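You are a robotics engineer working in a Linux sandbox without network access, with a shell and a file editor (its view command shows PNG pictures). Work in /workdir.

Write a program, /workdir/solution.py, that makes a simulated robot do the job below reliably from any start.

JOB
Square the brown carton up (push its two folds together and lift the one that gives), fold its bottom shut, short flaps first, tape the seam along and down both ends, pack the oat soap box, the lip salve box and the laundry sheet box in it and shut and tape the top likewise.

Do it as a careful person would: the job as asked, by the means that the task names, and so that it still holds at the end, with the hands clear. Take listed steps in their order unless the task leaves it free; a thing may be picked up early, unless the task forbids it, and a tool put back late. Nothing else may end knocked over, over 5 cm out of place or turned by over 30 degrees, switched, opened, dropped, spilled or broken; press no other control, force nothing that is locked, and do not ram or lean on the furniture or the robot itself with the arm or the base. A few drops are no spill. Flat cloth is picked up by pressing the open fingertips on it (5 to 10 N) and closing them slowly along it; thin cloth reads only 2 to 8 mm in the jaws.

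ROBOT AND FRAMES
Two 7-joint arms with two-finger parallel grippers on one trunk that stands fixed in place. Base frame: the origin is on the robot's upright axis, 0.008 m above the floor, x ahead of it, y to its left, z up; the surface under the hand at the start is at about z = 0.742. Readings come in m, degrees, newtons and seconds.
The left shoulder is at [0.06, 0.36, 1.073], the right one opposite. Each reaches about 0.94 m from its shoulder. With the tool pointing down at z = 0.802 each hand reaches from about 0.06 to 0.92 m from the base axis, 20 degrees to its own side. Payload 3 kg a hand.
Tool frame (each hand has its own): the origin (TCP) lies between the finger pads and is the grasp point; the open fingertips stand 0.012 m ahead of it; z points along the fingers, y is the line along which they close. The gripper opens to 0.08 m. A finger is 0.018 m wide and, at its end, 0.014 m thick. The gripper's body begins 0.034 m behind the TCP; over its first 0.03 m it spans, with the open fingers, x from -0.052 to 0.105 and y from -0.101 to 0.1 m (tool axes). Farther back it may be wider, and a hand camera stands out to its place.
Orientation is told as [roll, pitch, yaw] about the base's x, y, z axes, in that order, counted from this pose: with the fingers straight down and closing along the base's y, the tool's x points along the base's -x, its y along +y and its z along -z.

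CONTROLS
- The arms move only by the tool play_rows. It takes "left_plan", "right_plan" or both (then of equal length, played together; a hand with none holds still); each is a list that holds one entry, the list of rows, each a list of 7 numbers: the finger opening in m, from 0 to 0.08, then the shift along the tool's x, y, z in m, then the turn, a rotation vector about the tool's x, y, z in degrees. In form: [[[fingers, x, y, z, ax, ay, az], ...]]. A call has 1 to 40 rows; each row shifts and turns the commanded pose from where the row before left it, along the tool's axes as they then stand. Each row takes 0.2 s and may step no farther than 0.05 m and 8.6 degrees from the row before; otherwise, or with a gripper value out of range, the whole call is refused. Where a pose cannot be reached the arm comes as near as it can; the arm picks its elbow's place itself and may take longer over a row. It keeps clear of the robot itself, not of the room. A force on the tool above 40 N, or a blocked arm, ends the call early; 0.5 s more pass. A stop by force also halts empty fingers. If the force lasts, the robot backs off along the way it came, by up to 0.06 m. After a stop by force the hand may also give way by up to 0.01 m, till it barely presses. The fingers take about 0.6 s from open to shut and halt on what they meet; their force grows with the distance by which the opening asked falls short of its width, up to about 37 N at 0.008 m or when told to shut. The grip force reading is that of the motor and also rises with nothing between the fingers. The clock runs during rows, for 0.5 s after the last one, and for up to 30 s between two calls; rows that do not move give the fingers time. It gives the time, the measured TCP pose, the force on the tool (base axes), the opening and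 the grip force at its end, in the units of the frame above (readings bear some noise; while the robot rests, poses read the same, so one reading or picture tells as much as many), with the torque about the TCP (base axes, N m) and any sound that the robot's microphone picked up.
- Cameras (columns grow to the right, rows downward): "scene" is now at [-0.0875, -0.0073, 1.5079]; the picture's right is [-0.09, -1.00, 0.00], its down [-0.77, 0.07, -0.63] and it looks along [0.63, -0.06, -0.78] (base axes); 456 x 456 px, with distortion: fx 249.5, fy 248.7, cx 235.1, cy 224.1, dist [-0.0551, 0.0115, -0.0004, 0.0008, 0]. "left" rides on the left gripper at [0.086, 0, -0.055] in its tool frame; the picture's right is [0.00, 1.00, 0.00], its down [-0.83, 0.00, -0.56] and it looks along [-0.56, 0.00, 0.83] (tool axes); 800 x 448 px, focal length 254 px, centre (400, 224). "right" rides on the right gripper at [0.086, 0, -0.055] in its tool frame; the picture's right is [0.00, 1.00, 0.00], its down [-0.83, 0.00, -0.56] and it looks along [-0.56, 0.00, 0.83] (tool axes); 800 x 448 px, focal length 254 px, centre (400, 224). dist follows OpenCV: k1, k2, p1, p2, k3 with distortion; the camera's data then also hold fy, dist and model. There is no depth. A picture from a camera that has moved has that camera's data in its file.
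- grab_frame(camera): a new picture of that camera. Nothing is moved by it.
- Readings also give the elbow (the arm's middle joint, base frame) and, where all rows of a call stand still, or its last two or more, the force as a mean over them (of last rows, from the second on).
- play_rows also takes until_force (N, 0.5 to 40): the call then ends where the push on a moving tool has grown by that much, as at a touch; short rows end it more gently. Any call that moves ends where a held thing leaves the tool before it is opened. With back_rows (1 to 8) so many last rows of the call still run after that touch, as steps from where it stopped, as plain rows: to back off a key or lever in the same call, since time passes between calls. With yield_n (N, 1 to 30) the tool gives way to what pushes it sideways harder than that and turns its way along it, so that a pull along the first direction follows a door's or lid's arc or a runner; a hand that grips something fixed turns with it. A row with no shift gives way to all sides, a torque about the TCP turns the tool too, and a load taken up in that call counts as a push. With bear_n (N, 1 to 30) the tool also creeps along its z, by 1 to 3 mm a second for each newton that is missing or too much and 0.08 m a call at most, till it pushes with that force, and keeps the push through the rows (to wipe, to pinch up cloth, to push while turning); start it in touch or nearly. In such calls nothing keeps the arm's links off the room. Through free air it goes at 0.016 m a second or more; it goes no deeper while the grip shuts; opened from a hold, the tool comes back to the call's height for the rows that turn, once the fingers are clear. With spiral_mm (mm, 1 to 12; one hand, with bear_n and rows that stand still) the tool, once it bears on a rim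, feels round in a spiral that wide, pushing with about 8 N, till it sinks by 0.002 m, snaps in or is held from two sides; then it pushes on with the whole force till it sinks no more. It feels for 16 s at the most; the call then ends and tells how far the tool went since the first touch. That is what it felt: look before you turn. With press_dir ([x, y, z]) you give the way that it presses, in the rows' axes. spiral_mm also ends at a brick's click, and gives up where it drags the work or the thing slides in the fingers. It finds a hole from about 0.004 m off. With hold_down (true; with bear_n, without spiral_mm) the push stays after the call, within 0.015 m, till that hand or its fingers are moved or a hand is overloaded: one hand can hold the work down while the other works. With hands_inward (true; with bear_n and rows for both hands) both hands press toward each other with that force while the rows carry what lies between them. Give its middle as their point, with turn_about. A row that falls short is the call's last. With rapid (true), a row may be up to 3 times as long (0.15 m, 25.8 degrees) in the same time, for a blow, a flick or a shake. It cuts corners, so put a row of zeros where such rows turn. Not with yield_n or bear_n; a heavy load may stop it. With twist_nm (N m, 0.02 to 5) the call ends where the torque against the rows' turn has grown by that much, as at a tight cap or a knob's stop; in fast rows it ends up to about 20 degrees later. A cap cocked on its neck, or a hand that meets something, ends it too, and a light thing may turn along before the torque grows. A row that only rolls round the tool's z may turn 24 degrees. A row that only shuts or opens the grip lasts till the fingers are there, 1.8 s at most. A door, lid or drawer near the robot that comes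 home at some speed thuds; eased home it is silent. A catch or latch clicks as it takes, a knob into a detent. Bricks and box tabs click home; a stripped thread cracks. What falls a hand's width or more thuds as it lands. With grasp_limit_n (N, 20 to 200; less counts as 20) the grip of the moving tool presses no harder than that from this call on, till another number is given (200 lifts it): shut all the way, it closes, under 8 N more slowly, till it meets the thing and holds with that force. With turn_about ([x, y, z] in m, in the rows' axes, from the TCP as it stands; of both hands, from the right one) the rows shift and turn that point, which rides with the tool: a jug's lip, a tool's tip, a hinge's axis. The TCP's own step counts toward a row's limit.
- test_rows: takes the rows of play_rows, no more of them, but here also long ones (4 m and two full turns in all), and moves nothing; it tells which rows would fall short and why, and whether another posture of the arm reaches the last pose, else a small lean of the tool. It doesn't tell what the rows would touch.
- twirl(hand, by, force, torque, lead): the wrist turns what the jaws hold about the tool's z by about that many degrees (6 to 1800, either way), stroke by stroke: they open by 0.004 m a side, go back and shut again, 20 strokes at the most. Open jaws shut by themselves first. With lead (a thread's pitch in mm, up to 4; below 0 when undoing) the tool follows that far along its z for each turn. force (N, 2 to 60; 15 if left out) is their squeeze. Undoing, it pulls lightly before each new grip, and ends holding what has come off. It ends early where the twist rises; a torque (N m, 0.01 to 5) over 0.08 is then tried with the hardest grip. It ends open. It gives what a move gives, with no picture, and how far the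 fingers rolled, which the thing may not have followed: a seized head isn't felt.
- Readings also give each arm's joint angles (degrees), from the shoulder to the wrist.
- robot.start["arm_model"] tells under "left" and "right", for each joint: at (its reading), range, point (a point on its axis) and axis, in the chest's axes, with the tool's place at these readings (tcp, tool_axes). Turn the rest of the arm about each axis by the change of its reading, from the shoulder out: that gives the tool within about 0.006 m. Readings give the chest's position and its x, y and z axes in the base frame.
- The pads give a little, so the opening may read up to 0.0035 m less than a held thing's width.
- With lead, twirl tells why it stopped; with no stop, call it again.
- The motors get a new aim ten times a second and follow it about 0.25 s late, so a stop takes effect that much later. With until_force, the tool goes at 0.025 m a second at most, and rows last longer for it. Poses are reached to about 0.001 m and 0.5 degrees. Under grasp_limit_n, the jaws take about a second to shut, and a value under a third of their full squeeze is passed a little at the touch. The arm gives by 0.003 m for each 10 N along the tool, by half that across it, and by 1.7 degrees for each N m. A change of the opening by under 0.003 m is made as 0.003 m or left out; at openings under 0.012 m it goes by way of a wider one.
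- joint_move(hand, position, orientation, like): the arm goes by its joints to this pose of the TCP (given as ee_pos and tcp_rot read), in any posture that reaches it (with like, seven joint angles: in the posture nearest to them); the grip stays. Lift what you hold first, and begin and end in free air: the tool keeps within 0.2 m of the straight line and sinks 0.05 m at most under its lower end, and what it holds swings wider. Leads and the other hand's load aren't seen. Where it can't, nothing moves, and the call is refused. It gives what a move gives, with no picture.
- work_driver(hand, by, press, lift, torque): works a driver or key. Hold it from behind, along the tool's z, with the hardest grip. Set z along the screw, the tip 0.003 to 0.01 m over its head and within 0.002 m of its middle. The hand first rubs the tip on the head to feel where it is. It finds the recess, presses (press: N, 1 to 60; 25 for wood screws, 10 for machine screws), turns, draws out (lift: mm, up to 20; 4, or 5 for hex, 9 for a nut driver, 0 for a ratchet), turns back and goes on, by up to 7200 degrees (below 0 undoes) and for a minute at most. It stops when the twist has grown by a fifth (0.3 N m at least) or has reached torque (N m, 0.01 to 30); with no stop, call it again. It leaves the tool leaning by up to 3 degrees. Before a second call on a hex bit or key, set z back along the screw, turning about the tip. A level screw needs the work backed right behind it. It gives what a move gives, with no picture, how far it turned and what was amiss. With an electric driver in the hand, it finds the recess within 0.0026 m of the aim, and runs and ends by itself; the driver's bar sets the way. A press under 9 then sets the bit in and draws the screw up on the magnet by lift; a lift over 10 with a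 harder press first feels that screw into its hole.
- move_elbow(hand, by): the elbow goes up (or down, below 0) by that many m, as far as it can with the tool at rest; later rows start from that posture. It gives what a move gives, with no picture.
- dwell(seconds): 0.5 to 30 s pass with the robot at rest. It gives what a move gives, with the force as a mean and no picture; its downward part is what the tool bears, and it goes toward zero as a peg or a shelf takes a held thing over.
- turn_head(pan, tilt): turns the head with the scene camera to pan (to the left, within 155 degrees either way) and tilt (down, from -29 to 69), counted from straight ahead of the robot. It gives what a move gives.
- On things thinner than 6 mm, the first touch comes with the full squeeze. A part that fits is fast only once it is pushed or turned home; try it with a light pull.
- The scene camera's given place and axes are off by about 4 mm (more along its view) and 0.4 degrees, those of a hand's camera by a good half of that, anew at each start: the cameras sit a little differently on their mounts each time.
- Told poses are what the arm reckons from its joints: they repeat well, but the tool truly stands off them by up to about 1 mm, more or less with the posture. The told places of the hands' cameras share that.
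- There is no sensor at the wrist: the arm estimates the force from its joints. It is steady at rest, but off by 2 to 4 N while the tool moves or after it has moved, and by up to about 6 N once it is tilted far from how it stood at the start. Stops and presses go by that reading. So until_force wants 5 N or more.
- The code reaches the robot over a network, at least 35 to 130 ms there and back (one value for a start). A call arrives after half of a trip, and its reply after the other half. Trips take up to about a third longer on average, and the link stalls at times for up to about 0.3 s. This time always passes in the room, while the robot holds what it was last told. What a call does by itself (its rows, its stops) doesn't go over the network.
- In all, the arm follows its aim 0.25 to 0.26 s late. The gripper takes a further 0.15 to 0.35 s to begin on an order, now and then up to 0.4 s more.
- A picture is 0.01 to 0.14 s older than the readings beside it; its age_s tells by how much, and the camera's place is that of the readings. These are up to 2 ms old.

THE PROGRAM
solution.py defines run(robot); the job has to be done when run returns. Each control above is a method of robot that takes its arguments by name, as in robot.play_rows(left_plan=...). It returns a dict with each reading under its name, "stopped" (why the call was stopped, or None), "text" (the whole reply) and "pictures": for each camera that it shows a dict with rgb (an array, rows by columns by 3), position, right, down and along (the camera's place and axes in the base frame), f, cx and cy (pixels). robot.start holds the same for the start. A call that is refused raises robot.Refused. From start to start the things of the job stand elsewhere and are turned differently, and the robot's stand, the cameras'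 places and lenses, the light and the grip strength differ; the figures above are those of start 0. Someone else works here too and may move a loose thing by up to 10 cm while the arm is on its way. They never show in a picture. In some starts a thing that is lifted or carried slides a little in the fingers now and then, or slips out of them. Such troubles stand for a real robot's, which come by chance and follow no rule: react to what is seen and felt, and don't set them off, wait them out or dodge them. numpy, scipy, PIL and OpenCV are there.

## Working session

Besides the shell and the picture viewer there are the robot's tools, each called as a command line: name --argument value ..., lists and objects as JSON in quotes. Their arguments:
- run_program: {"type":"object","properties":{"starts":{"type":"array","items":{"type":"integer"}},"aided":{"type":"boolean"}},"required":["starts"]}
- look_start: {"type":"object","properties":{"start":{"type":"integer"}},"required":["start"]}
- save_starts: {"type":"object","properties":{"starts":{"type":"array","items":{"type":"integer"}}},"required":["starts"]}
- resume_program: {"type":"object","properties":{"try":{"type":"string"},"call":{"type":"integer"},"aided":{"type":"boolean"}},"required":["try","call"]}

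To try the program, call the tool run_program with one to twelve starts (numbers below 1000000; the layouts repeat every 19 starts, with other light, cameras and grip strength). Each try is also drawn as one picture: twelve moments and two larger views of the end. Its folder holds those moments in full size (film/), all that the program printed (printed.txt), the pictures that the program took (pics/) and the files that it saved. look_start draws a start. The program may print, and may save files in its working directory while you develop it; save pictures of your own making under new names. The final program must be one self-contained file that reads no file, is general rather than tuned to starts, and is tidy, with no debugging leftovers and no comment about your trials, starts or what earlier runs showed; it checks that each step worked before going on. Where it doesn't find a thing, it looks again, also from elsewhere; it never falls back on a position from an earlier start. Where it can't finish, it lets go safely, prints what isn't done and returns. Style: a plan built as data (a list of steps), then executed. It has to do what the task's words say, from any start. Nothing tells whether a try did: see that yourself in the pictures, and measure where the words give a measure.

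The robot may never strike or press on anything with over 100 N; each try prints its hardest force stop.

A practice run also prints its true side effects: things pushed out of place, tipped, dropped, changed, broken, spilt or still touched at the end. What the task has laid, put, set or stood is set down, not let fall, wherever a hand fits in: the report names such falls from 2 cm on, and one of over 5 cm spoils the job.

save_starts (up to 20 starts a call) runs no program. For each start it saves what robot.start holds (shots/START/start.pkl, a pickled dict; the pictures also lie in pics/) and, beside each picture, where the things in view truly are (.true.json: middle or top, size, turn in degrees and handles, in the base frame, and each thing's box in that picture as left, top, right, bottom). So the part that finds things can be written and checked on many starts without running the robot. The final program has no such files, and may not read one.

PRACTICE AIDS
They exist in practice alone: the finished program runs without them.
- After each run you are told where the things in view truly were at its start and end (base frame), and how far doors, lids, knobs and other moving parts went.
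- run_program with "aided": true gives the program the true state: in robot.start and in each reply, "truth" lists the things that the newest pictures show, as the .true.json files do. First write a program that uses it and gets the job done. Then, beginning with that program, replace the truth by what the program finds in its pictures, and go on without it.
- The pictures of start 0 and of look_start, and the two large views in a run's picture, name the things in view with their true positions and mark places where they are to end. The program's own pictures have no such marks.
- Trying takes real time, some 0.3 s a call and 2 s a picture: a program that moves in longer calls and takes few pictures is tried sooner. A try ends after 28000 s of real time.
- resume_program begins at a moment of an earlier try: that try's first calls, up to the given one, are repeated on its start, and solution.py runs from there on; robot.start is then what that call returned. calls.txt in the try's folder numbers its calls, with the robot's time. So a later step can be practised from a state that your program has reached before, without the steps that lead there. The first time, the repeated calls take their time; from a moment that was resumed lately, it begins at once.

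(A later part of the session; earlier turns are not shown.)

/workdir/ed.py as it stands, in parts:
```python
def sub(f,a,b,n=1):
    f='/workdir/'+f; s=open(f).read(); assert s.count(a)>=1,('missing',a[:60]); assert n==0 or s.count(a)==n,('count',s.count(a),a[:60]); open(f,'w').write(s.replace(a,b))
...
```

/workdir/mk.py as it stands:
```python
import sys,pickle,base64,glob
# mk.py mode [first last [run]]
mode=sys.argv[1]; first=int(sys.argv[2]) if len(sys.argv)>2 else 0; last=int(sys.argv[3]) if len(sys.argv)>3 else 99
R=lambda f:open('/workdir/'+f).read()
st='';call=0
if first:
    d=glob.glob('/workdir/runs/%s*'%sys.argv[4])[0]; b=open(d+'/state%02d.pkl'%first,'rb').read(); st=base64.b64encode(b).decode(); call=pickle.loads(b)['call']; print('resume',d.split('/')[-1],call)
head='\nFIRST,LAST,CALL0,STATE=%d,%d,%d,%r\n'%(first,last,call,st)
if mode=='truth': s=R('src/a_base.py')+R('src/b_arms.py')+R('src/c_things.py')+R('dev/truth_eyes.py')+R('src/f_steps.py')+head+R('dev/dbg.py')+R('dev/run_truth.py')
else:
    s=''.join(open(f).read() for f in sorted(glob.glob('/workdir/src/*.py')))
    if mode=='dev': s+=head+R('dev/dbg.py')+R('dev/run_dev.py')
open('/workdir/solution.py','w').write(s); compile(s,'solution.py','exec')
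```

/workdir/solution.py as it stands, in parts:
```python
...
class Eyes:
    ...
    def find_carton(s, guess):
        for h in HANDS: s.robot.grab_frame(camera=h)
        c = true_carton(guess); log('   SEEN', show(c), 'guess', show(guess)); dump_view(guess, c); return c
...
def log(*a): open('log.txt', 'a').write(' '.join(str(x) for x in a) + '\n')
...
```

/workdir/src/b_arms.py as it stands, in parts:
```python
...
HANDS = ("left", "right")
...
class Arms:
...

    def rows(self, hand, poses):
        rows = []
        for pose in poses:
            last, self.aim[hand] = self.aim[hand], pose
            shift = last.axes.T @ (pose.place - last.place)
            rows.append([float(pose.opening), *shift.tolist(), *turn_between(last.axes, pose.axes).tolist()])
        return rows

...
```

```bash
cd /workdir && cat src/f_steps.py; cat dev/truth_eyes.py dev/dbg.py dev/run_truth.py
```

```text
# ---------------------------------------------------------------- the steps

class Job:
    """What is known of the work, and the steps that do it."""

    def __init__(self, robot):
        self.arms = Arms(robot)
        self.eyes = Eyes(robot)
        self.table = self.carton = self.gun = self.fold_spot = self.tape_spot = None
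        self.pile = CARD

    # -- shared moves

    def travel(self, goals, **options):
        tall = self.carton.stance == "inverted"
        self.arms.travel(goals, self.table + (0.33 if tall else 0.27), **options)

    def look_at_carton(self, **expected):
        """Lifts both hands clear and finds the carton in their cameras."""
        self.carton = replace(self.carton, **expected)
        middle = self.carton.middle_point()
        self.travel({hand: view_pose(middle, side, 0.2, self.table + 0.47 + 0.4 * (middle[2] - self.table))
                     for hand, side in (("left", 120), ("right", 250))})
        self.carton = self.eyes.find_carton(self.carton)
        return self.carton

    # -- steps

    def square_up(self):
        arms, carton = self.arms, self.look_at_carton()
        beside = fold_poses(carton, 2, -0.012)
        self.travel({hand: beside[hand].moved(0.012 * UP) for hand in HANDS})
        arms.move(beside, step=0.003)
        arms.move(fold_poses(carton, 2, 0.011), step=0.003)
        arms.move(together([fold_poses(carton, corner, np.interp(corner, [6, 20, 35], [0.011, 0.005, 0.003]))
                            for corner in sweep(4, 85, 2)]), step=0.006, jolts=3)
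        left = arms.aim["left"]
        arms.move({"left": [left.moved(-0.01 * carton.right), left.moved(0.06 * UP - 0.02 * carton.right),
                            left.moved(0.22 * UP - 0.15 * carton.right)]}, step=0.02)
        arms.move({"right": [fold_poses(carton, corner, np.interp(corner, [100, 125], [0.002, 0]))["right"]
                             for corner in sweep(88, 133, 3)]})
        arms.wait(10)
        arms.move({"right": [fold_poses(carton, corner, np.interp(corner, [80, 100], [-0.004, 0]))["right"]
                             for corner in sweep(130, 72, 3)]})
        arms.shift({"right": 0.02 * carton.right + 0.02 * UP})
        self.look_at_carton(corner=85)

    def stand_up(self):
        arms, carton = self.arms, self.carton
        path = stand_up_path(carton, self.fold_spot, 0)
        before = path[0].moved(-0.06 * path[0].axes[:, 2]).opened(0.04)
        self.travel({"left": before, "right": self.rest_pose("right")})
        arms.move({"left": path[0].opened(0.04)}, step=0.015)
        arms.grip("left", 0.0)
        arms.move({"left": path[1:]}, step=0.015)
        arms.grip("left", 0.04)
        self.look_at_carton(stance="inverted", foot=self.fold_spot.foot, heading=self.fold_spot.heading)

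    def rest_pose(self, hand):
        return Pose(np.array([0.5, 0.3 if hand == "left" else -0.55, self.table + 0.35]), FINGERS_DOWN, 0.08)

    def fold_short_flaps(self):
        """Bends them well past shut, so that they stay level by themselves: else the long ones jam on them."""
        arms, bends = self.arms, np.array([147.0, 147.0])
        for _ in range(4):
            carton = self.carton
            first = np.maximum(0, np.array(carton.flaps[:2]) - 15)
            self.travel(short_flap_poses(carton, first, 0.03))
            arms.move(together([short_flap_poses(carton, angles) for angles in np.linspace(first, bends, 21)]), step=0.008)
            arms.wait(15)
            arms.move(together([short_flap_poses(carton, angles) for angles in np.linspace(bends, 70, 9)]), step=0.01)
            rest = np.array(self.look_at_carton(flaps=(88, 88, *carton.flaps[2:]), corner=90).flaps[:2])
            if rest.min() > 85:
                return
            bends = np.clip(bends + (90 - rest) * 0.8, 130, 160)
        raise Trouble("the short flaps do not stay down")

    def fold_long_flaps(self):
        arms, carton = self.arms, self.carton
        first = min(carton.flaps[2:]) - 25
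        self.travel(long_flap_poses(carton, first, 0.1))
        arms.move(together([long_flap_poses(carton, angle, np.interp(angle, [-50, 0, 45, 90], [0.06, 0.055, 0.055, 0.045]))
                            for angle in sweep(first, 95, 6)]), step=0.008)
        arms.wait(5)
        arms.move(together([long_flap_poses(carton, angle, 0.045) for angle in sweep(95, 40, 10)]), step=0.01)
        self.look_at_carton(flaps=(*carton.flaps[:2], 55, 55))

    def slide_to(self, spot):
        """Slides the carton between the hands, straight and turning in turns: both at once would let it drift."""
        arms, carton = self.arms, self.carton
        turned = replace(carton, heading=spot.heading)
        ways = np.array([carton.ahead, turned.ahead])
        before, after = np.linalg.solve(ways @ ways.T + 0.01 * np.eye(2), ways @ (spot.foot - carton.foot))
        pivot = carton.point(ahead=before)
        last = replace(turned, foot=pivot + after * turned.ahead)
        way = [replace(carton, foot=pivot, heading=heading) for heading in sweep(carton.heading, spot.heading, 4)]
        self.travel(slide_poses(carton, -0.025))
        arms.move(together([slide_poses(place, 0.001) for place in (carton, *way, last)]), step=0.006)
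        arms.move(slide_poses(last, -0.025), step=0.006)
        self.look_at_carton(foot=last.foot, heading=last.heading)

    def turn_for_taping(self):
        self.slide_to(self.tape_spot)

    def turn_back(self):
        self.slide_to(self.fold_spot)

    def turn_over(self):
        arms, carton = self.arms, self.carton
        last = 0.078
        first = carton.lid - last
        self.travel(roll_poses(carton, first, -0.025, 0))
        arms.move(roll_poses(carton, first, 0.007, 0), step=0.004)
        arms.move(together([roll_poses(carton, 0.18, 0.007, roll) for roll in sweep(0, 180, 6)]), step=0.01)
        arms.move(roll_poses(carton, last + 0.012, 0.007, 180), step=0.01)
        arms.move(roll_poses(carton, last, 0.007, 180), step=0.004)
        arms.move(roll_poses(carton, last, -0.03, 180), step=0.004)
        self.look_at_carton(stance="upright", flaps=(0, 0, 0, 0))

    def take_gun(self):
        arms = self.arms
        self.gun = self.eyes.find_gun(self.gun)
        grip = gun_grip_pose(self.gun)
        self.travel({"right": grip.moved(0.06 * UP).opened(0.06)})
        arms.move({"right": grip.opened(0.06)}, step=0.01)
        arms.grip("right", 0.0)
        arms.shift({"right": 0.1 * UP}, step=0.02)

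    def tape(self):
        arms, carton = self.arms, self.carton
        end = HALF_LENGTH + CARD

        def corner(side, angle, pitch, wall_press):
            return roller_pose(carton, side * (end + (ROLLER_RADIUS - wall_press) * cos(angle)),
                               (ROLLER_RADIUS - 0.005) * sin(angle), pitch)

        self.travel({"left": straddle_pose(carton, -0.07)})
        arms.move({"left": straddle_pose(carton, 0.010)}, step=0.006)
        first = corner(1, 0, 80, 0.009).moved(-0.058 * UP)
        arms.travel({"right": first.moved(0.03 * carton.right)}, self.table + 0.36)
        arms.move({"right": first}, step=0.004)
        arms.move({"right": corner(1, 0, 80, 0.009)}, step=0.005)
        arms.move({"right": [corner(1, angle, 80, 0.009) for angle in sweep(0, 90, 15)]}, step=0.005)
        arms.move({"right": roller_pose(carton, 0.04, ROLLER_RADIUS - 0.005, 80)}, step=0.005)
        arms.move({"left": straddle_pose(carton, -0.04)}, step=0.01)
        arms.shift({"left": 0.16 * carton.ahead})
        arms.travel({"left": steady_pose(carton, -0.04, 28).moved(0.1 * carton.ahead)}, 0)
        arms.move({"left": [steady_pose(carton, -0.02, 28), steady_pose(carton, 0.008, 28)]}, step=0.01)
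        for along in (-0.03, -end):
            arms.move({"right": roller_pose(carton, along, ROLLER_RADIUS - 0.005, np.interp(along, [-end, 0.04], [50, 80]))}, step=0.008)
        arms.move({"left": steady_pose(carton, 0.008, PAD_LEAN)}, angle=4)
        arms.move({"right": [corner(-1, angle, 38 + angle * 12 / 90, 0.007) for angle in sweep(90, 0, 15)]}, step=0.005)
        arms.shift({"right": -0.03 * UP}, step=0.005)
        arms.shift({"right": -0.028 * UP}, step=0.005)
        for out, pitch in ((0.02, 50), (0.026, 60), (0.028, 70), (0.045, 60), (0.08, 60)):
            arms.move({"right": roller_pose(carton, -end - out, -0.058, pitch)}, step=0.01)
        arms.shift({"right": -0.2 * carton.ahead + 0.05 * UP}, step=0.02)
        arms.shift({"left": 0.05 * UP}, step=0.01)

    def put_gun_back(self):
        arms = self.arms
        grip = gun_grip_pose(self.gun)
        arms.travel({"right": grip.moved(0.03 * UP)}, self.table + 0.36)
        arms.move({"right": grip}, step=0.004)
        arms.grip("right", 0.06)
        self.look_at_carton(flaps=(90, 90, 90, 90))

    def spread_long_flaps(self):
        arms, carton = self.arms, self.carton
        self.travel(long_flap_poses(carton, 14, 0.058, -1))
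        arms.move(together([long_flap_poses(carton, angle, 0.056, -1) for angle in sweep(14, -105, 6)]), step=0.008)
        arms.wait(5)
        arms.move(together([long_flap_poses(carton, angle, 0.056, -1) for angle in sweep(-105, -35, 10)]), step=0.01)
        self.look_at_carton(flaps=(0, 0, -60, -60))

    def pack(self, name):
        arms, carton, hand = self.arms, self.carton, "left"
        self.travel({h: self.rest_pose(h) for h in HANDS})
        box = self.eyes.find_box(name)
        side = -1 if box.ahead[0] > 0 else 1
        wide = box.size[1] + 0.014
        self.travel({hand: box_pose(box, side, wide).moved(0.04 * UP)})
        arms.move({hand: box_pose(box, side, wide)}, step=0.008)
        arms.grip(hand, 0.0, grasp_limit_n=20)
        goal = box_pose(Box(carton.point(up=self.pile), carton.heading, box.size), 1)
        self.travel({hand: goal.moved((0.2 - self.pile) * UP)})
        for up in (0.06, 0.03, 0.015, 0.001):
            arms.move({hand: goal.moved(up * UP)}, step=0.008)
        arms.grip(hand, wide)
        arms.move({hand: goal.moved((0.2 - self.pile) * UP).opened(wide)}, step=0.015)
        self.pile += box.size[2]
        self.look_at_carton()


# ---------------------------------------------------------------- the plan

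def shut(side):
    return [(f"fold the {side} short flaps", Job.fold_short_flaps),
            (f"fold the {side} long flaps", Job.fold_long_flaps),
            (f"turn the {side} seam toward the taping arm", Job.turn_for_taping),
            ("take the tape gun", Job.take_gun),
            (f"tape the {side} seam along and down both ends", Job.tape),
            ("put the tape gun back", Job.put_gun_back)]


PLAN = [("square the carton up", Job.square_up),
        ("stand the carton bottom up", Job.stand_up),
        *shut("bottom"),
        ("turn the carton back", Job.turn_back),
        ("turn the carton over", Job.turn_over),
        ("spread the long top flaps", Job.spread_long_flaps),
        *[(f"pack the {name}", Job.pack, name) for name in BOX_SIZES],
        *shut("top")]


class Eyes:
    def __init__(s, robot): s.robot = robot
    def find_carton(s, guess):
        for h in HANDS: s.robot.grab_frame(camera=h)
        c = true_carton(guess); log('   SEEN', show(c), 'guess', show(guess)); dump_view(guess, c); return c
    def find_gun(s, guess):
        s.robot.grab_frame(camera='scene'); return true_gun()
    def find_box(s, name):
        s.robot.grab_frame(camera='left'); return true_box(name)



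# ======================================================= development harness
import pickle, base64, traceback, time as _time
np.set_printoptions(precision=4, suppress=True, linewidth=200)
T = {}; CALL = [CALL0]; JOB = [None]; LASTPIC = {}
def log(*a): open('log.txt', 'a').write(' '.join(str(x) for x in a) + '\n')
print = lambda *a: log('PRINT', *a)
def fm(v, k=1): return ','.join('%.0f' % (x * k) for x in v)
def show(c):
    s = '(%s) %.1f' % (fm(c.foot, 1000), c.heading)
    return s + (' %s c%.1f f%s' % (c.stance[:3], c.corner, fm(c.flaps)) if isinstance(c, Carton) else '')
def zt(): return T['toiletries tray']['foot_top_z'][0]
def true_gun():
    g = T['red tape gun']; p = np.array(g['handles'][0]) + 0.056 * level(g['yaw']); p[2] = zt(); return Gun(p, g['yaw'])
def true_box(n):
    g = T[n]; p = np.array(g['centre']); p[2] = g['foot_top_z'][0]; return Box(p, g['yaw'], BOX_SIZES[n])
def true_carton(guess):
    N = lambda n: T.get('brown carton ' + n); f = np.array(T['brown carton']['centre']); b = np.array(N('back wall')['centre']); l = np.array(N('left wall')['centre'])
    th = N('left wall')['now']; u = unit((np.array(N('back wall')['pivot']) - np.array(N('left wall')['pivot'])) * [1, 1, 0])
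    if T['brown carton']['tilt'] < 45:
        f[2] = zt(); return Carton(f, azimuth(u) + 90, 'lying', th)
    M = (f + b) / 2; st = 'inverted' if M[2] - zt() > 0.09 else 'upright'; mz = M[2]; M[2] = zt()
    c = Carton(M, wrap(azimuth(u) + 90, guess.heading, 180), st); w = unit(b - f); w = w * np.sign(w @ c.ahead)
    fl = list(guess.flaps)
    for n, t in T.items():
        if n.endswith('flap') and t['pivot'][2] > mz and t['_call'] > CALL[0] - 3:
            d = np.array(t['pivot']) - M; fl[int(np.argmax([-d @ c.right, d @ c.right, -d @ c.ahead, d @ c.ahead]))] = t['now']
    return replace(c, corner=90 - abs(th - 90) * np.sign(w @ c.right), flaps=tuple(fl))
def dump_view(guess, true, **kw):
    pickle.dump(dict(guess=guess.__dict__, true=true.__dict__, pics=dict(LASTPIC), T=T, reading={k: v for k, v in JOB[0].arms.reading.items() if k not in ('pictures', 'truth')}, **kw), open('view%03d.pkl' % CALL[0], 'wb'))
def note(o):
    tr = o.get('truth')
    if tr:
        for t in (tr.get('things', []) if isinstance(tr, dict) else tr): T[t['name']] = dict(t, _call=CALL[0])
class Spy:
    def __init__(s, robot):
        s.r = robot; s.start = dict(robot.start); s.Refused = robot.Refused; note(s.start)
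        if STATE: s.start.setdefault('arm_model', STATE['arm_model'])
    def __getattr__(s, name):
        def call(**kw):
            CALL[0] += 1
            o = getattr(s.r, name)(**kw)
            if name == 'grab_frame': note(o); LASTPIC[kw['camera']] = CALL[0]
            elif 'left_ee_pos' in o:
                hs = [h for h in HANDS if h + '_plan' in kw or np.abs(o[h + '_wrist_force']).max() > 6]
                extra = [l[:150] for l in o['text'].split('\n') if not l.startswith(('time', 'left_', 'right_', 'chest', 'head', 'stops so', 'left joints', 'right joints'))]
                log(' %d t%.0f' % (CALL[0], o['time']), *['| %s %s F %s w%.1f q %s' % (h[0], fm(o[h + '_ee_pos'], 1000), fm(o[h + '_wrist_force']), o[h + '_width'] * 1000, fm(o[h + '_joint angles'])) for h in hs], *extra)
            return o
        return call
def enc(v):
    if isinstance(v, Thing): return ('@', type(v).__name__, v.__dict__)
    if isinstance(v, dict): return {k: enc(x) for k, x in v.items()}
    if type(v).__name__ == 'Room': return ('#', v.__dict__)
    return v
def dec(v):
    if isinstance(v, tuple) and len(v) and isinstance(v[0], str):
        if v[0] == '@': return globals()[v[1]](**v[2])
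        if v[0] == '#': r = Room.__new__(Room); r.__dict__.update(v[1]); return r
    if isinstance(v, dict): return {k: dec(x) for k, x in v.items()}
    return v
STATE = pickle.loads(base64.b64decode(STATE)) if STATE else None
def run(robot):
    if STATE: T.update(STATE['T'])
    robot = Spy(robot); job = JOB[0] = Job(robot)
    if STATE: job.__dict__.update(dec(STATE['job']))
    else:
        job.table = zt() + 0.0003; job.carton = true_carton(None)
        job.fold_spot = Thing(np.array([0.575, -0.14, job.table]), 55.0); job.tape_spot = Thing(np.array([0.585, -0.17, job.table]), 112.0)
    if 'tweak' in globals(): tweak(job)
    try:
        for i, (name, step, *args) in enumerate(PLAN):
            if i < FIRST: continue
            pickle.dump(dict(call=CALL[0], T=T, arm_model=robot.start['arm_model'], job=enc({k: v for k, v in job.__dict__.items() if k not in ('arms', 'eyes')})), open('state%02d.pkl' % i, 'wb'))
            if i > LAST: break
            log('STEP', i, name, 'call', CALL[0]); step(job, *args)
    except Exception:
        log(traceback.format_exc()[-700:])
        for c in ('scene', 'left', 'right'): robot.grab_frame(camera=c)
```

```bash
cd /workdir && python3 mk.py truth 13 99 028; cat lg.sh pic.sh ed.py dev/vis.py dev/lay.py; ls runs
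```

```text
resume 028_start0 139
#!/bin/bash
D=$(ls -d runs/${1}* | tail -1); grep -v "^  File\|^    [ a-z^~]\|^Traceback" $D/log.txt | cut -c1-260
#!/bin/bash
# pic.sh run lastN cols scale
D=$(ls -d runs/${1}* | tail -1); rm -f m.png; python3 mont.py m.png ${3:-2} ${4:-1} $(ls $D/pics/*.png | tail -${2:-2})
def sub(f,a,b,n=1):
    f='/workdir/'+f; s=open(f).read(); assert s.count(a)>=1,('missing',a[:60]); assert n==0 or s.count(a)==n,('count',s.count(a),a[:60]); open(f,'w').write(s.replace(a,b))
def between(f,a,b,new):
    f='/workdir/'+f; s=open(f).read(); i=s.index(a); j=s.index(b,i+1) if b else len(s); open(f,'w').write(s[:i]+new+s[j:])
import numpy as np, cv2, json
def load(f):
    c=json.load(open(f[:-4]+'.json')); c={k:(np.array(v) if isinstance(v,list) else v) for k,v in c.items()}
    c['rgb']=cv2.imread(f)[:,:,::-1].copy(); return c
def proj(c,P):
    d=np.asarray(P,float)-c['position']; z=d@c['along']; x=d@c['right']/z; y=d@c['down']/z
    if 'dist' in c:
        k1,k2,p1,p2,k3=c['dist']; r=x*x+y*y; g=1+r*(k1+r*(k2+r*k3))
        x,y=x*g+2*p1*x*y+p2*(r+2*x*x),y*g+p1*(r+2*y*y)+2*p2*x*y
    return np.stack([c['cx']+c['f']*x,c['cy']+c.get('fy',c['f'])*y],-1)
def ray(c,u,v):
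    d=c['along']+c['right']*(u-c['cx'])/c['f']+c['down']*(v-c['cy'])/c.get('fy',c['f']); return d/np.linalg.norm(d)
def rect(c,o,ex,ey,xr,yr,res,grid=0.01):
    xs=np.arange(xr[0],xr[1],res); ys=np.arange(yr[1],yr[0],-res)
    X,Y=np.meshgrid(xs,ys); P=np.asarray(o)+X[...,None]*np.asarray(ex)+Y[...,None]*np.asarray(ey)
    uv=(proj(c,P)-0.5).astype(np.float32)
    im=cv2.remap(c['rgb'][:,:,::-1],uv[...,0],uv[...,1],cv2.INTER_CUBIC).copy()
    if grid:
        ov=im.copy()
        for k in range(int(np.ceil(xr[0]/grid)),int(xr[1]/grid)+1):
            u=int((k*grid-xr[0])/res); cv2.line(ov,(u,0),(u,len(ys)),(255,255,0),1)
            if k%2==0: cv2.putText(im,str(round(k*grid*1000)),(u,12),0,0.4,(0,255,255),1);cv2.putText(ov,str(round(k*grid*1000)),(u,12),0,0.4,(0,255,255),1)
        for k in range(int(np.ceil(yr[0]/grid)),int(yr[1]/grid)+1):
            v=int((yr[1]-k*grid)/res); cv2.line(ov,(0,v),(len(xs),v),(255,255,0),1)
            if k%2==0: cv2.putText(im,str(round(k*grid*1000)),(0,v),0,0.4,(0,255,255),1);cv2.putText(ov,str(round(k*grid*1000)),(0,v),0,0.4,(0,255,255),1)
        im=cv2.addWeighted(im,0.8,ov,0.2,0)
    return im
import json
def truth(k):
    T={}
    for c in ('left','right','scene'):
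        d=json.load(open(f'/workdir/shots/{k}/pics/000_{c}.true.json'))
        for t in d['things']: T[t['name']]=t
    return T
def lay(k):
    T=truth(k); c=np.array(T['brown carton']['centre']); y=T['brown carton']['yaw']; c[2]=T['brown carton']['foot_top_z'][0]
    u=np.array([np.cos(np.radians(y)),np.sin(np.radians(y)),0]); return T,c,u,np.cross(Z,u)
002_start0
003_start0
004_start0
005_start0
006_start0
007_start0
008_start0
009_start0
010_start0
011_start0
012_start0
013_start0
014_start0
015_start0
016_start0
017_start0
018_start0
019_start0
020_start0
021_start0
022_start0
023_start0
024_start0
025_start0
026_start0
027_start0
028_start0
```

resume_program --try "028_start0" --call 139 --aided true

```text
start 0: the program ran to its end; ended at 528 s after 45 calls; force stops 0; side effects: tape gun is still touched; picture: runs/029_start0/film.png
truly, at the start (base frame, m): brown carton middle [0.635, -0.165, 0.744], turned -86.0 degrees; oat soap box middle [0.562, 0.257, 0.762], turned -156.0 degrees; brown carton inside top [0.59, -0.168, 0.821], turned -86.0 degrees; lip salve box middle [0.592, 0.178, 0.757], turned -165.0 degrees; laundry sheet box middle [0.619, 0.103, 0.761], turned -158.0 degrees; brown carton back wall middle [0.646, -0.314, 0.753], turned to 178.0 degrees (shut 90.0, open 0.0); brown carton back bottom flap middle [0.558, -0.321, 0.753], turned to 0.0 degrees (shut 90.0, open 0.0); toiletries tray middle [0.59, 0.182, 0.747], turned -160.0 degrees; brown carton back top flap middle [0.735, -0.307, 0.753], turned to 0.0 degrees (shut 90.0, open 0.0); brown carton left wall middle [0.632, -0.13, 0.751], turned to 2.0 degrees (shut 90.0, open 0.0); brown carton front bottom flap middle [0.546, -0.171, 0.744], turned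 to 0.0 degrees (shut 90.0, open 0.0); brown carton left bottom flap middle [0.548, -0.136, 0.751], turned to 0.0 degrees (shut 90.0, open 0.0); brown carton front top flap middle [0.724, -0.158, 0.744], turned to 0.0 degrees (shut 90.0, open 0.0); brown carton left top flap middle [0.717, -0.123, 0.751], turned to 0.0 degrees (shut 90.0, open 0.0); carton leaflet middle [1.0, -0.207, 0.875], turned -89.0 degrees; red tape gun middle [0.753, -0.576, 0.771], turned 2.0 degrees
truly, at the end (base frame, m): brown carton middle [0.616, -0.239, 0.795], turned -158.0 degrees; laundry sheet box middle [0.584, -0.17, 0.815], turned 112.0 degrees; red tape gun middle [0.753, -0.576, 0.87], turned 2.0 degrees; brown carton back top flap middle [0.564, -0.123, 0.873], turned to 43.7 degrees (shut 90.0, open 0.0); brown carton front top flap middle [0.605, -0.214, 0.871], turned to 46.8 degrees (shut 90.0, open 0.0); brown carton right top flap middle [0.516, -0.196, 0.843], turned to 88.0 degrees (shut 90.0, open 0.0); brown carton left top flap middle [0.653, -0.142, 0.843], turned to 88.2 degrees (shut 90.0, open 0.0); brown carton right wall middle [0.481, -0.211, 0.795], turned to 88.3 degrees (shut 90.0, open 0.0); brown carton back wall middle [0.554, -0.099, 0.795], turned to 91.7 degrees (shut 90.0, open 0.0); brown carton right bottom flap middle [0.516, -0.196, 0.748], turned to 89.8 degrees (shut 90.0, open 0.0); brown carton back bottom flap middle [0.568, -0.134, 0.744], turned to 90.1 degrees (shut 90.0, open 0.0); brown carton left wall middle [0.688, -0.127, 0.795], turned to 88.3 degrees (shut 90.0, open 0.0); brown carton front bottom flap middle [0.601, -0.204, 0.744], turned to 90.1 degrees (shut 90.0, open 0.0); brown carton left bottom flap middle [0.653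, -0.142, 0.748], turned to 89.8 degrees (shut 90.0, open 0.0)
truly, parts that move: brown carton back wall turns from 90 (shut) to 0 (open) degrees: 178 at the start, 90.5 to 178 on the way, 91.7 at the end; brown carton back bottom flap turns from 90 (shut) to 0 (open) degrees: 0 at the start, 0 to 90.3 on the way, 90.1 at the end; brown carton back top flap turns from 90 (shut) to 0 (open) degrees: 0 at the start, -103.1 to 87.4 on the way, 43.7 at the end; brown carton left wall turns from 90 (shut) to 0 (open) degrees: 2 at the start, 2 to 89.5 on the way, 88.3 at the end; brown carton front bottom flap turns from 90 (shut) to 0 (open) degrees: 0 at the start, 0 to 90.3 on the way, 90.1 at the end; brown carton left bottom flap turns from 90 (shut) to 0 (open) degrees: 0 at the start, 0 to 90.1 on the way, 89.8 at the end; brown carton front top flap turns from 90 (shut) to 0 (open) degrees: 0 at the start, -101.9 to 90 on the way, 46.8 at the end; brown carton left top flap turns from 90 (shut) to 0 (open) degrees: 0 at the start, 0 to 143.5 on the way, 88.2 at the end
```

```bash
cd /workdir && ./lg.sh 029
```

```text
STEP 13 pack the laundry sheet box call 139
 140 t405 | l 500,300,1092 F 1,-0,2 w79.6 q -100,44,119,133,-38,76,39 | r 501,-550,1093 F -2,1,-0 w80.0 q -13,-13,-10,129,-2,63,-22
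 142 t409 | l 615,100,813 F 2,-1,3 w65.6 q -23,56,53,99,-34,61,64
 143 t411 | l 615,101,774 F 1,-0,1 w65.6 q -21,60,50,98,-37,58,64
 144 t412 | l 615,101,774 F 1,0,0 w50.8 q -21,60,50,98,-37,58,64
 145 t418 | l 562,-133,970 F 1,-0,3 w50.8 q 9,57,65,76,-64,91,-44
 146 t421 | l 562,-133,888 F 2,-0,3 w50.8 q 9,62,61,78,-68,84,-41
 147 t422 | l 562,-133,858 F 2,0,3 w50.8 q 9,65,61,78,-70,83,-40
 148 t423 | l 563,-132,843 F 2,0,3 w50.8 q 10,66,60,78,-70,82,-39
 149 t424 | l 562,-133,829 F 3,1,2 w50.8 q 10,67,59,78,-71,81,-39
 150 t426 | l 562,-132,829 F 2,1,4 w65.8 q 10,67,59,78,-71,80,-39
 151 t428 | l 562,-132,971 F 1,-0,-0 w65.8 q 8,58,66,76,-65,91,-44
 152 t432 | l 506,-39,1185 F 2,-0,0 w79.8 q -32,37,95,96,-37,84,6 | r 524,-239,1185 F 0,-1,-1 w80.0 q 10,-16,3,120,5,74,-58
   SEEN (561,-136,742) 62.4 upr c92.6 f-0,0,-59,-60 guess (561,-136,742) 62.4 upr c92.6 f-0,0,-59,-60
STEP 14 fold the top short flaps call 154
 155 t440 | l 388,-45,870 F 2,1,0 w79.8 q -32,66,82,140,-111,64,-180 | r 735,-227,870 F 0,-1,-1 w80.0 q 6,54,1,63,14,86,-59
 156 t445 | l 446,-76,817 F 3,-1,6 w80.0 q -22,74,75,121,-96,64,-197 | r 678,-195,817 F -3,0,4 w80.0 q 14,40,-1,98,11,52,-57
 157 t461
 158 t463 | l 454,-79,846 F 1,-1,-1 w79.8 q -24,69,76,127,-112,60,-186 | r 670,-192,847 F -1,-1,-1 w80.0 q 8,43,3,87,16,73,-59
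 159 t471 | l 506,-40,1185 F 2,-1,1 w79.8 q -32,38,96,96,-38,84,6 | r 524,-238,1185 F -1,1,-2 w80.0 q 9,-17,4,120,5,74,-59
   SEEN (561,-136,742) 63.0 upr c92.6 f86,87,-59,-60 guess (561,-136,742) 62.4 upr c90.0 f88,88,-59,-60
STEP 15 fold the top long flaps call 161
 162 t475 | l 645,27,856 F 0,-1,-1 w69.8 q -34,84,77,93,-50,61,-71 | r 479,-300,856 F -2,0,-2 w70.0 q 28,5,-23,152,86,31,-137
 163 t483 | l 579,-103,863 F 6,7,11 w69.8 q -14,72,71,92,-58,60,-51 | r 547,-169,862 F -7,-9,8 w70.0 q 33,15,-10,138,43,19,-79
 164 t488 | l 579,-103,862 F 6,7,10 w69.8 q -14,72,71,92,-58,60,-51 | r 547,-169,861 F -7,-9,7 w70.0 q 33,15,-10,138,42,19,-78
 165 t490 | l 586,-86,896 F 0,-1,1 w69.8 q -16,70,74,92,-57,64,-51 | r 537,-186,896 F -0,-1,-3 w70.0 q 35,8,-14,142,32,22,-71
 166 t494 | l 505,-41,1185 F 2,-0,-0 w79.8 q -32,36,94,96,-36,83,5 | r 524,-240,1185 F -2,1,-2 w80.0 q 31,-17,-15,120,-1,73,-54
   SEEN (562,-136,742) 63.0 upr c91.7 f88,88,47,44 guess (561,-136,742) 63.0 upr c92.6 f86,87,55,55
STEP 16 turn the top seam toward the taping arm call 168
 169 t499 | l 615,-32,804 F 0,-0,2 w79.8 q -26,84,70,93,-46,51,-73 | r 510,-242,803 F -3,0,-1 w80.0 q 60,27,-48,143,107,46,-142
 170 t507 | l 547,-77,804 F -1,7,-2 w79.8 q 7,48,25,114,-57,-11,10 | r 618,-250,805 F 0,-3,-0 w80.0 q 42,48,-46,108,70,78,-153
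 171 t508 | l 549,-83,803 F -1,6,0 w79.8 q 7,49,26,113,-57,-10,10 | r 621,-255,804 F 0,-0,1 w80.0 q 41,48,-46,107,70,79,-153
 172 t510 | l 540,-61,804 F 2,-1,0 w79.8 q 7,46,23,117,-57,-14,10 | r 629,-278,804 F -2,2,0 w80.0 q 38,49,-46,105,69,80,-154
 173 t514 | l 529,-74,1185 F 1,1,2 w79.8 q -17,30,77,87,-29,82,0 | r 546,-272,1185 F -1,-0,-2 w80.0 q 111,36,-120,115,36,85,-87
   SEEN (585,-169,742) 112.2 upr c91.7 f88,88,47,44 guess (584,-170,742) 112.0 upr c91.7 f88,88,47,44
STEP 17 take the tape gun call 175
 177 t519 | r 719,-594,832 F -1,-1,-1 w60.0 q 23,64,-58,87,58,63,-50
 178 t520 | r 719,-594,772 F -3,-1,0 w60.0 q 20,68,-53,85,60,58,-51
 179 t522 | r 719,-595,772 F -2,-0,-1 w22.0 q 20,68,-53,85,60,58,-51
 180 t524 | r 718,-595,872 F -2,-1,-7 w22.0 q 24,60,-60,87,55,66,-49
STEP 18 tape the top seam along and down both ends call 180
 181 t528 | l 517,-183,1032 F 3,0,3 w59.8 q 9,47,66,84,-65,81,-64 | r 718,-595,871 F -1,0,-6 w22.0 q 24,60,-60,87,56,66,-50 left hand out of reach, approached as far as the arm can: row 18 (row 18: the arm would meet the other arm; short by 0.012 m and 6.0 deg
: straddle_pose(carton, -0.07)})
<run_path>.Trouble: the left hand could not reach its pose
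```

View /workdir/runs/029_start0/film.png

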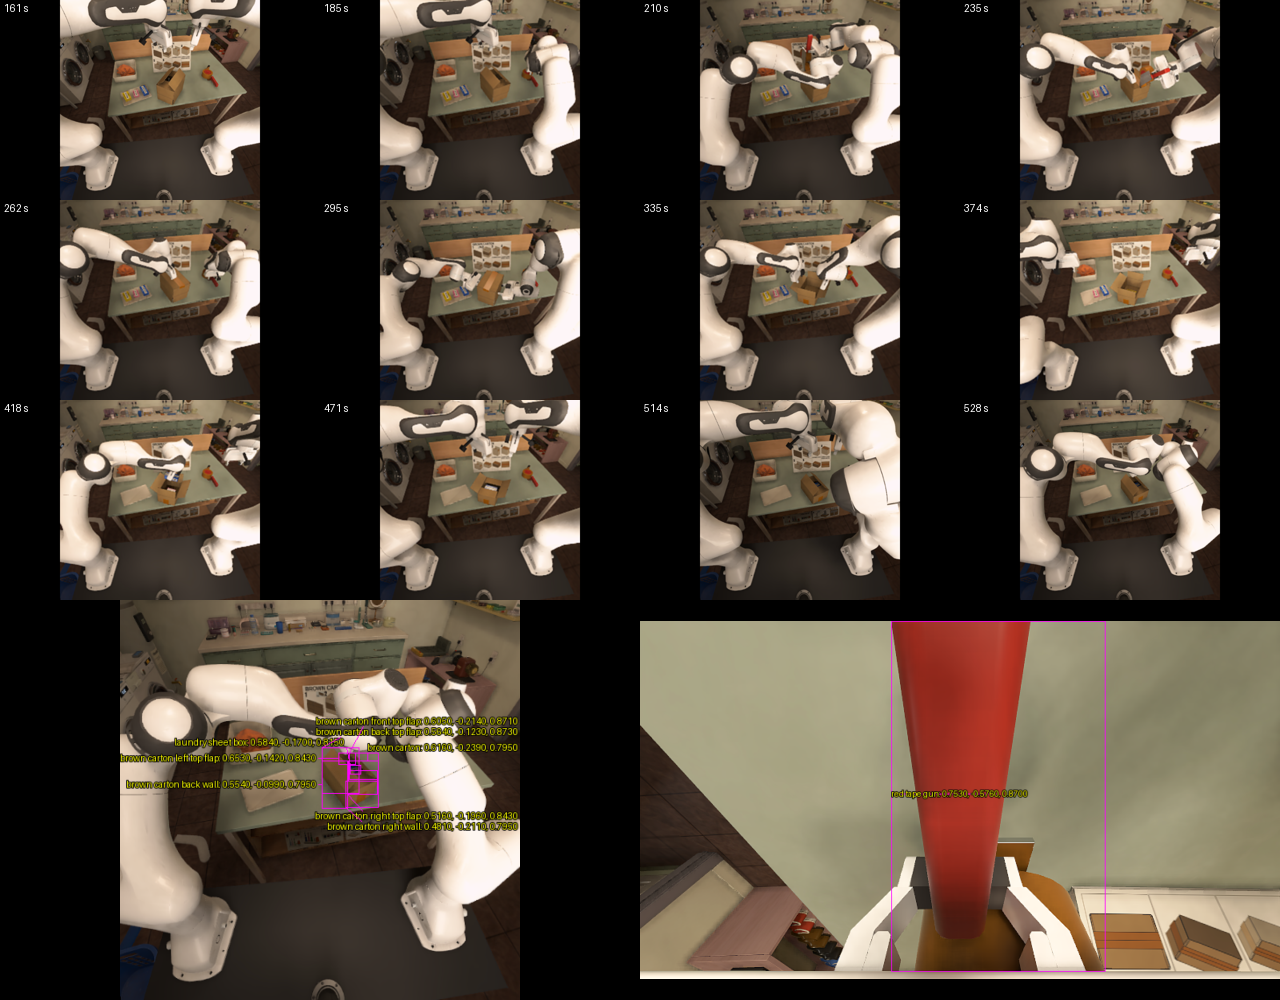

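```bash
cd /workdir && python3 - <<'E'
from ed import *
sub('src/b_arms.py','''    def rows(self, hand, poses):''','''    def raise_elbow(self, hand):
        """Undoes the sideways drift of an elbow, which would bring it into the other arm's way."""
        if abs(self.reading[hand + "_joint angles"][2]) > 20:
            self.reading = self.robot.move_elbow(hand=hand, by=0.4)

    def rows(self, hand, poses):''')
sub('src/f_steps.py','''        self.carton = self.eyes.find_carton(self.carton)
        return''','''        for hand in HANDS:
            self.arms.raise_elbow(hand)
        self.carton = self.eyes.find_carton(self.carton)
        return''')
E
cat >> dev/tweak.py <<'E'
def tweak(job):
    for h in HANDS: job.arms.raise_elbow(h); log(job.arms.reading['text'])
E
python3 mk.py truth 17 99 029; cat dev/tweak.py >> solution.py
```

```text
resume 029_start0 175
```

resume_program --try "029_start0" --call 175 --aided true

```text
start 0: the program ran to its end; ended at 579 s after 27 calls; force stops 1, the hardest at 42 N; side effects: care carton back top is still touched; tape gun is still touched; picture: runs/030_start0/film.png
truly, at the start (base frame, m): brown carton middle [0.635, -0.165, 0.744], turned -86.0 degrees; oat soap box middle [0.562, 0.257, 0.762], turned -156.0 degrees; brown carton inside top [0.59, -0.168, 0.821], turned -86.0 degrees; lip salve box middle [0.592, 0.178, 0.757], turned -165.0 degrees; laundry sheet box middle [0.619, 0.103, 0.761], turned -158.0 degrees; brown carton back wall middle [0.646, -0.314, 0.753], turned to 178.0 degrees (shut 90.0, open 0.0); brown carton back bottom flap middle [0.558, -0.321, 0.753], turned to 0.0 degrees (shut 90.0, open 0.0); toiletries tray middle [0.59, 0.182, 0.747],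 turned -160.0 degrees; brown carton back top flap middle [0.735, -0.307, 0.753], turned to 0.0 degrees (shut 90.0, open 0.0); brown carton left wall middle [0.632, -0.13, 0.751], turned to 2.0 degrees (shut 90.0, open 0.0); brown carton front bottom flap middle [0.546, -0.171, 0.744], turned to 0.0 degrees (shut 90.0, open 0.0); brown carton left bottom flap middle [0.548, -0.136, 0.751], turned to 0.0 degrees (shut 90.0, open 0.0); brown carton front top flap middle [0.724, -0.158, 0.744], turned to 0.0 degrees (shut 90.0, open 0.0); brown carton left top flap middle [0.717, -0.123, 0.751], turned to 0.0 degrees (shut 90.0, open 0.0); carton leaflet middle [1.0, -0.207, 0.875], turned -89.0 degrees; red tape gun middle [0.753, -0.576, 0.771], turned 2.0 degrees
truly, at the end (base frame, m): brown carton back top flap middle [0.587, -0.114, 0.845], turned to 90.3 degrees (shut 90.0, open 0.0); red tape gun middle [0.394, -0.248, 0.942], turned 22.0 degrees; brown carton back wall middle [0.567, -0.081, 0.795], turned to 91.7 degrees (shut 90.0, open 0.0); brown carton front top flap middle [0.631, -0.177, 0.845], turned to 90.3 degrees (shut 90.0, open 0.0); brown carton right wall middle [0.513, -0.204, 0.795], turned to 88.3 degrees (shut 90.0, open 0.0); brown carton left wall middle [0.704, -0.087, 0.795], turned to 88.3 degrees (shut 90.0, open 0.0); toiletries tray middle [0.59, 0.182, 0.747], turned -160.0 degrees; carton leaflet middle [1.0, -0.207, 0.875], turned -89.0 degrees
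truly, parts that move: brown carton back wall turns from 90 (shut) to 0 (open) degrees: 178 at the start, 91.7 to 178 on the way, 91.7 at the end; brown carton back bottom flap turns from 90 (shut) to 0 (open) degrees: 0 at the start, 0 to 90.2 on the way, 90 at the end; brown carton back top flap turns from 90 (shut) to 0 (open) degrees: 0 at the start, -59.9 to 90.3 on the way, 90.3 at the end; brown carton left wall turns from 90 (shut) to 0 (open) degrees: 2 at the start, 2 to 88.3 on the way, 88.3 at the end; brown carton front bottom flap turns from 90 (shut) to 0 (open) degrees: 0 at the start, 0 to 90.2 on the way, 90 at the end; brown carton left bottom flap turns from 90 (shut) to 0 (open) degrees: 0 at the start, 0 to 89.9 on the way, 89.7 at the end; brown carton front top flap turns from 90 (shut) to 0 (open) degrees: 0 at the start, -59.1 to 90.3 on the way, 90.3 at the end; brown carton left top flap turns from 90 (shut) to 0 (open) degrees: 0 at the start, 0 to 143.5 on the way, 90 at the end
```

```bash
cd /workdir && ./lg.sh 030; tail -5 runs/029_start0/calls.txt | cut -c1-150
```

```text
 176 t516 left hand out of reach, approached as far as the arm can: row 1
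time: 515.8
left_ee_pos: [0.5297, -0.0744, 1.185]
left_tcp_rot: [-0.2, -4.7, -60.1]
left_wrist_force: [0.8, 0.4, 0.3]
left_ft_torque: [-0.06, 0.1, 0.0]
left_width: 0.0798
left_finger_force: 0.0
left_joint angles: [1.9, 15.9, 47.1, 87.7, -10.6, 76.9, -10.6]
left_elbow: [0.1989, 0.2948, 1.3619]
left hand out of reach, approached as far as the arm can: row 1
right_ee_pos: [0.546, -0.2716, 1.1849]
right_tcp_rot: [-0.2, -4.6, 70.0]
right_wrist_force: [-1.9, -0.2, -1.6]
right_ft_torque: [0.06, -0.03, -0.05]
right_width: 0.08
right_finger_force: 0.0
right_joint angles: [111.1, 36.4, -119.5, 115.3, 35.8, 84.9, -87.2]
right_elbow: [0.0709, -0.19, 1.3519]
chest position: [0.0001, 0.0001, 1.0729]
chest axes: [[1.0, 0.0, 0.0], [0.0, 1.0, 0.0], [0.0, 0.0, 1.0]]
head pan, tilt: [-5.4, 51.0]
 177 t518 right hand out of reach, approached as far as the arm can: row 1
time: 517.7
left_ee_pos: [0.5298, -0.0746, 1.1848]
left_tcp_rot: [-0.2, -4.7, -60.1]
left_wrist_force: [1.2, -0.5, 1.5]
left_ft_torque: [0.04, 0.16, 0.04]
left_width: 0.0798
left_finger_force: 0.0
left_joint angles: [1.9, 15.9, 47.2, 87.8, -10.7, 76.9, -10.6]
left_elbow: [0.1989, 0.295, 1.3611]
right_ee_pos: [0.5464, -0.2719, 1.1845]
right_tcp_rot: [-0.1, -4.6, 70.0]
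right_wrist_force: [-1.9, 0.1, -0.8]
right_ft_torque: [-0.13, 0.08, -0.12]
right_width: 0.08
right_finger_force: 0.0
right_joint angles: [156.8, 15.8, -151.6, 117.4, 12.0, 74.8, -68.5]
right_elbow: [0.0611, -0.3169, 1.397]
right hand out of reach, approached as far as the arm can: row 1
chest position: [0.0001, -0.0001, 1.0729]
chest axes: [[1.0, 0.0, 0.0], [0.0, 1.0, 0.0001], [0.0, -0.0001, 1.0]]
head pan, tilt: [-5.4, 51.0]
STEP 17 take the tape gun call 177
 179 t522 | r 719,-597,832 F 0,0,-2 w60.0 q 129,-52,-141,88,-38,53,-1
 180 t524 | r 718,-596,771 F -0,-1,-2 w60.0 q 130,-60,-141,86,-45,50,1
 181 t525 | r 718,-597,771 F -2,-1,-1 w22.0 q 129,-60,-141,86,-44,50,1
 182 t527 | r 717,-596,871 F -2,-0,-6 w22.0 q 126,-50,-136,89,-40,58,-1
STEP 18 tape the top seam along and down both ends call 182
 183 t532 | l 516,-198,932 F 0,1,3 w59.8 q 24,45,42,86,-60,67,-72 | r 718,-596,871 F -0,1,-6 w22.0 q 126,-50,-136,88,-40,58,-1
 184 t535 | l 517,-199,861 F 0,2,18 w59.1 q 27,51,38,86,-64,62,-68 | r 718,-596,871 F -0,1,-6 w22.0 q 126,-50,-136,88,-40,58,-1
 185 t542 | l 517,-199,861 F 0,-0,18 w59.2 q 27,51,38,86,-64,62,-68 | r 723,-113,971 F -4,2,-2 w22.0 q 150,-75,-121,69,30,83,58
 186 t544 | l 517,-199,861 F 0,0,18 w59.2 q 27,51,38,86,-64,62,-68 | r 696,-124,973 F 2,5,-4 w22.1 q 145,-70,-121,80,32,80,53 heard: rip
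 187 t547 | l 517,-199,861 F 1,0,18 w59.2 q 27,51,38,86,-64,62,-68 | r 694,-125,1031 F -0,1,-1 w22.2 q 142,-66,-118,82,33,80,58 heard: snap, rip, rip, rip
 188 t549 | l 517,-199,861 F 1,-0,18 w59.2 q 27,51,38,86,-64,62,-68 | r 692,-126,1037 F -2,2,-2 w22.0 q 142,-65,-117,83,34,80,58
 189 t552 | l 517,-199,861 F 1,-1,18 w59.2 q 27,51,38,86,-64,62,-68 | r 623,-153,1039 F -1,3,3 w22.0 q 129,-57,-114,102,37,77,52 heard: rip, rip
 190 t554 | l 517,-198,902 F 3,1,0 w59.8 q 25,48,41,86,-62,65,-70
 191 t555 | l 456,-49,902 F 3,-2,2 w59.8 q 7,23,45,124,-60,47,-64
 192 t560 | l 524,-18,902 F 0,-1,0 w79.8 q -16,29,50,132,-29,8,-15
 193 t563 | l 562,-111,862 F -2,1,16 w80.0 q 6,42,35,112,-32,11,-9
 194 t567 | l 562,-111,862 F -1,1,15 w80.0 q 6,42,35,112,-32,11,-9 | r 519,-196,1034 F -2,2,4 w22.0 q 109,-50,-106,125,38,76,32 heard: rip, rip
 195 t571 | l 562,-111,862 F -2,2,16 w80.0 q 6,42,35,112,-32,11,-9 | r 396,-246,1015 F -2,0,3 w21.9 q 83,-47,-97,146,33,77,11 heard: rip, rip
 196 t572 | l 563,-114,860 F -3,3,16 w80.0 q 11,42,34,103,-29,31,-9
 197 t575 | l 563,-114,860 F -4,4,16 w79.9 q 11,42,34,103,-29,31,-9 | r 362,-261,986 F -10,-2,8 w22.0 q 79,-50,-100,151,27,76,-2
 198 t577 | l 567,-111,861 F 8,5,14 w79.0 q 10,42,34,103,-29,31,-9 | r 360,-260,961 F -20,-9,23 w24.8 q 82,-52,-105,150,24,74,-6
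 199 t578 | r 360,-261,949 F -3,1,-4 w23.1 q 84,-52,-107,150,23,73,-8 stopped in row 4 (right hand): the force on the tool passed its limit at 42 N (the readings are from after the stop); the commanded pose is now the me
^^^^^^^^^^^
<run_path>.Trouble: stopped in row 4 (right hand): the force on the tool passed its limit at 42 N (the readings are from after the stop); the commanded pose is now the measured one

180 523.5 s play_rows
181 527.7 s play_rows
182 527.8 s grab_frame
183 527.9 s grab_frame
184 528.0 s grab_frame
```

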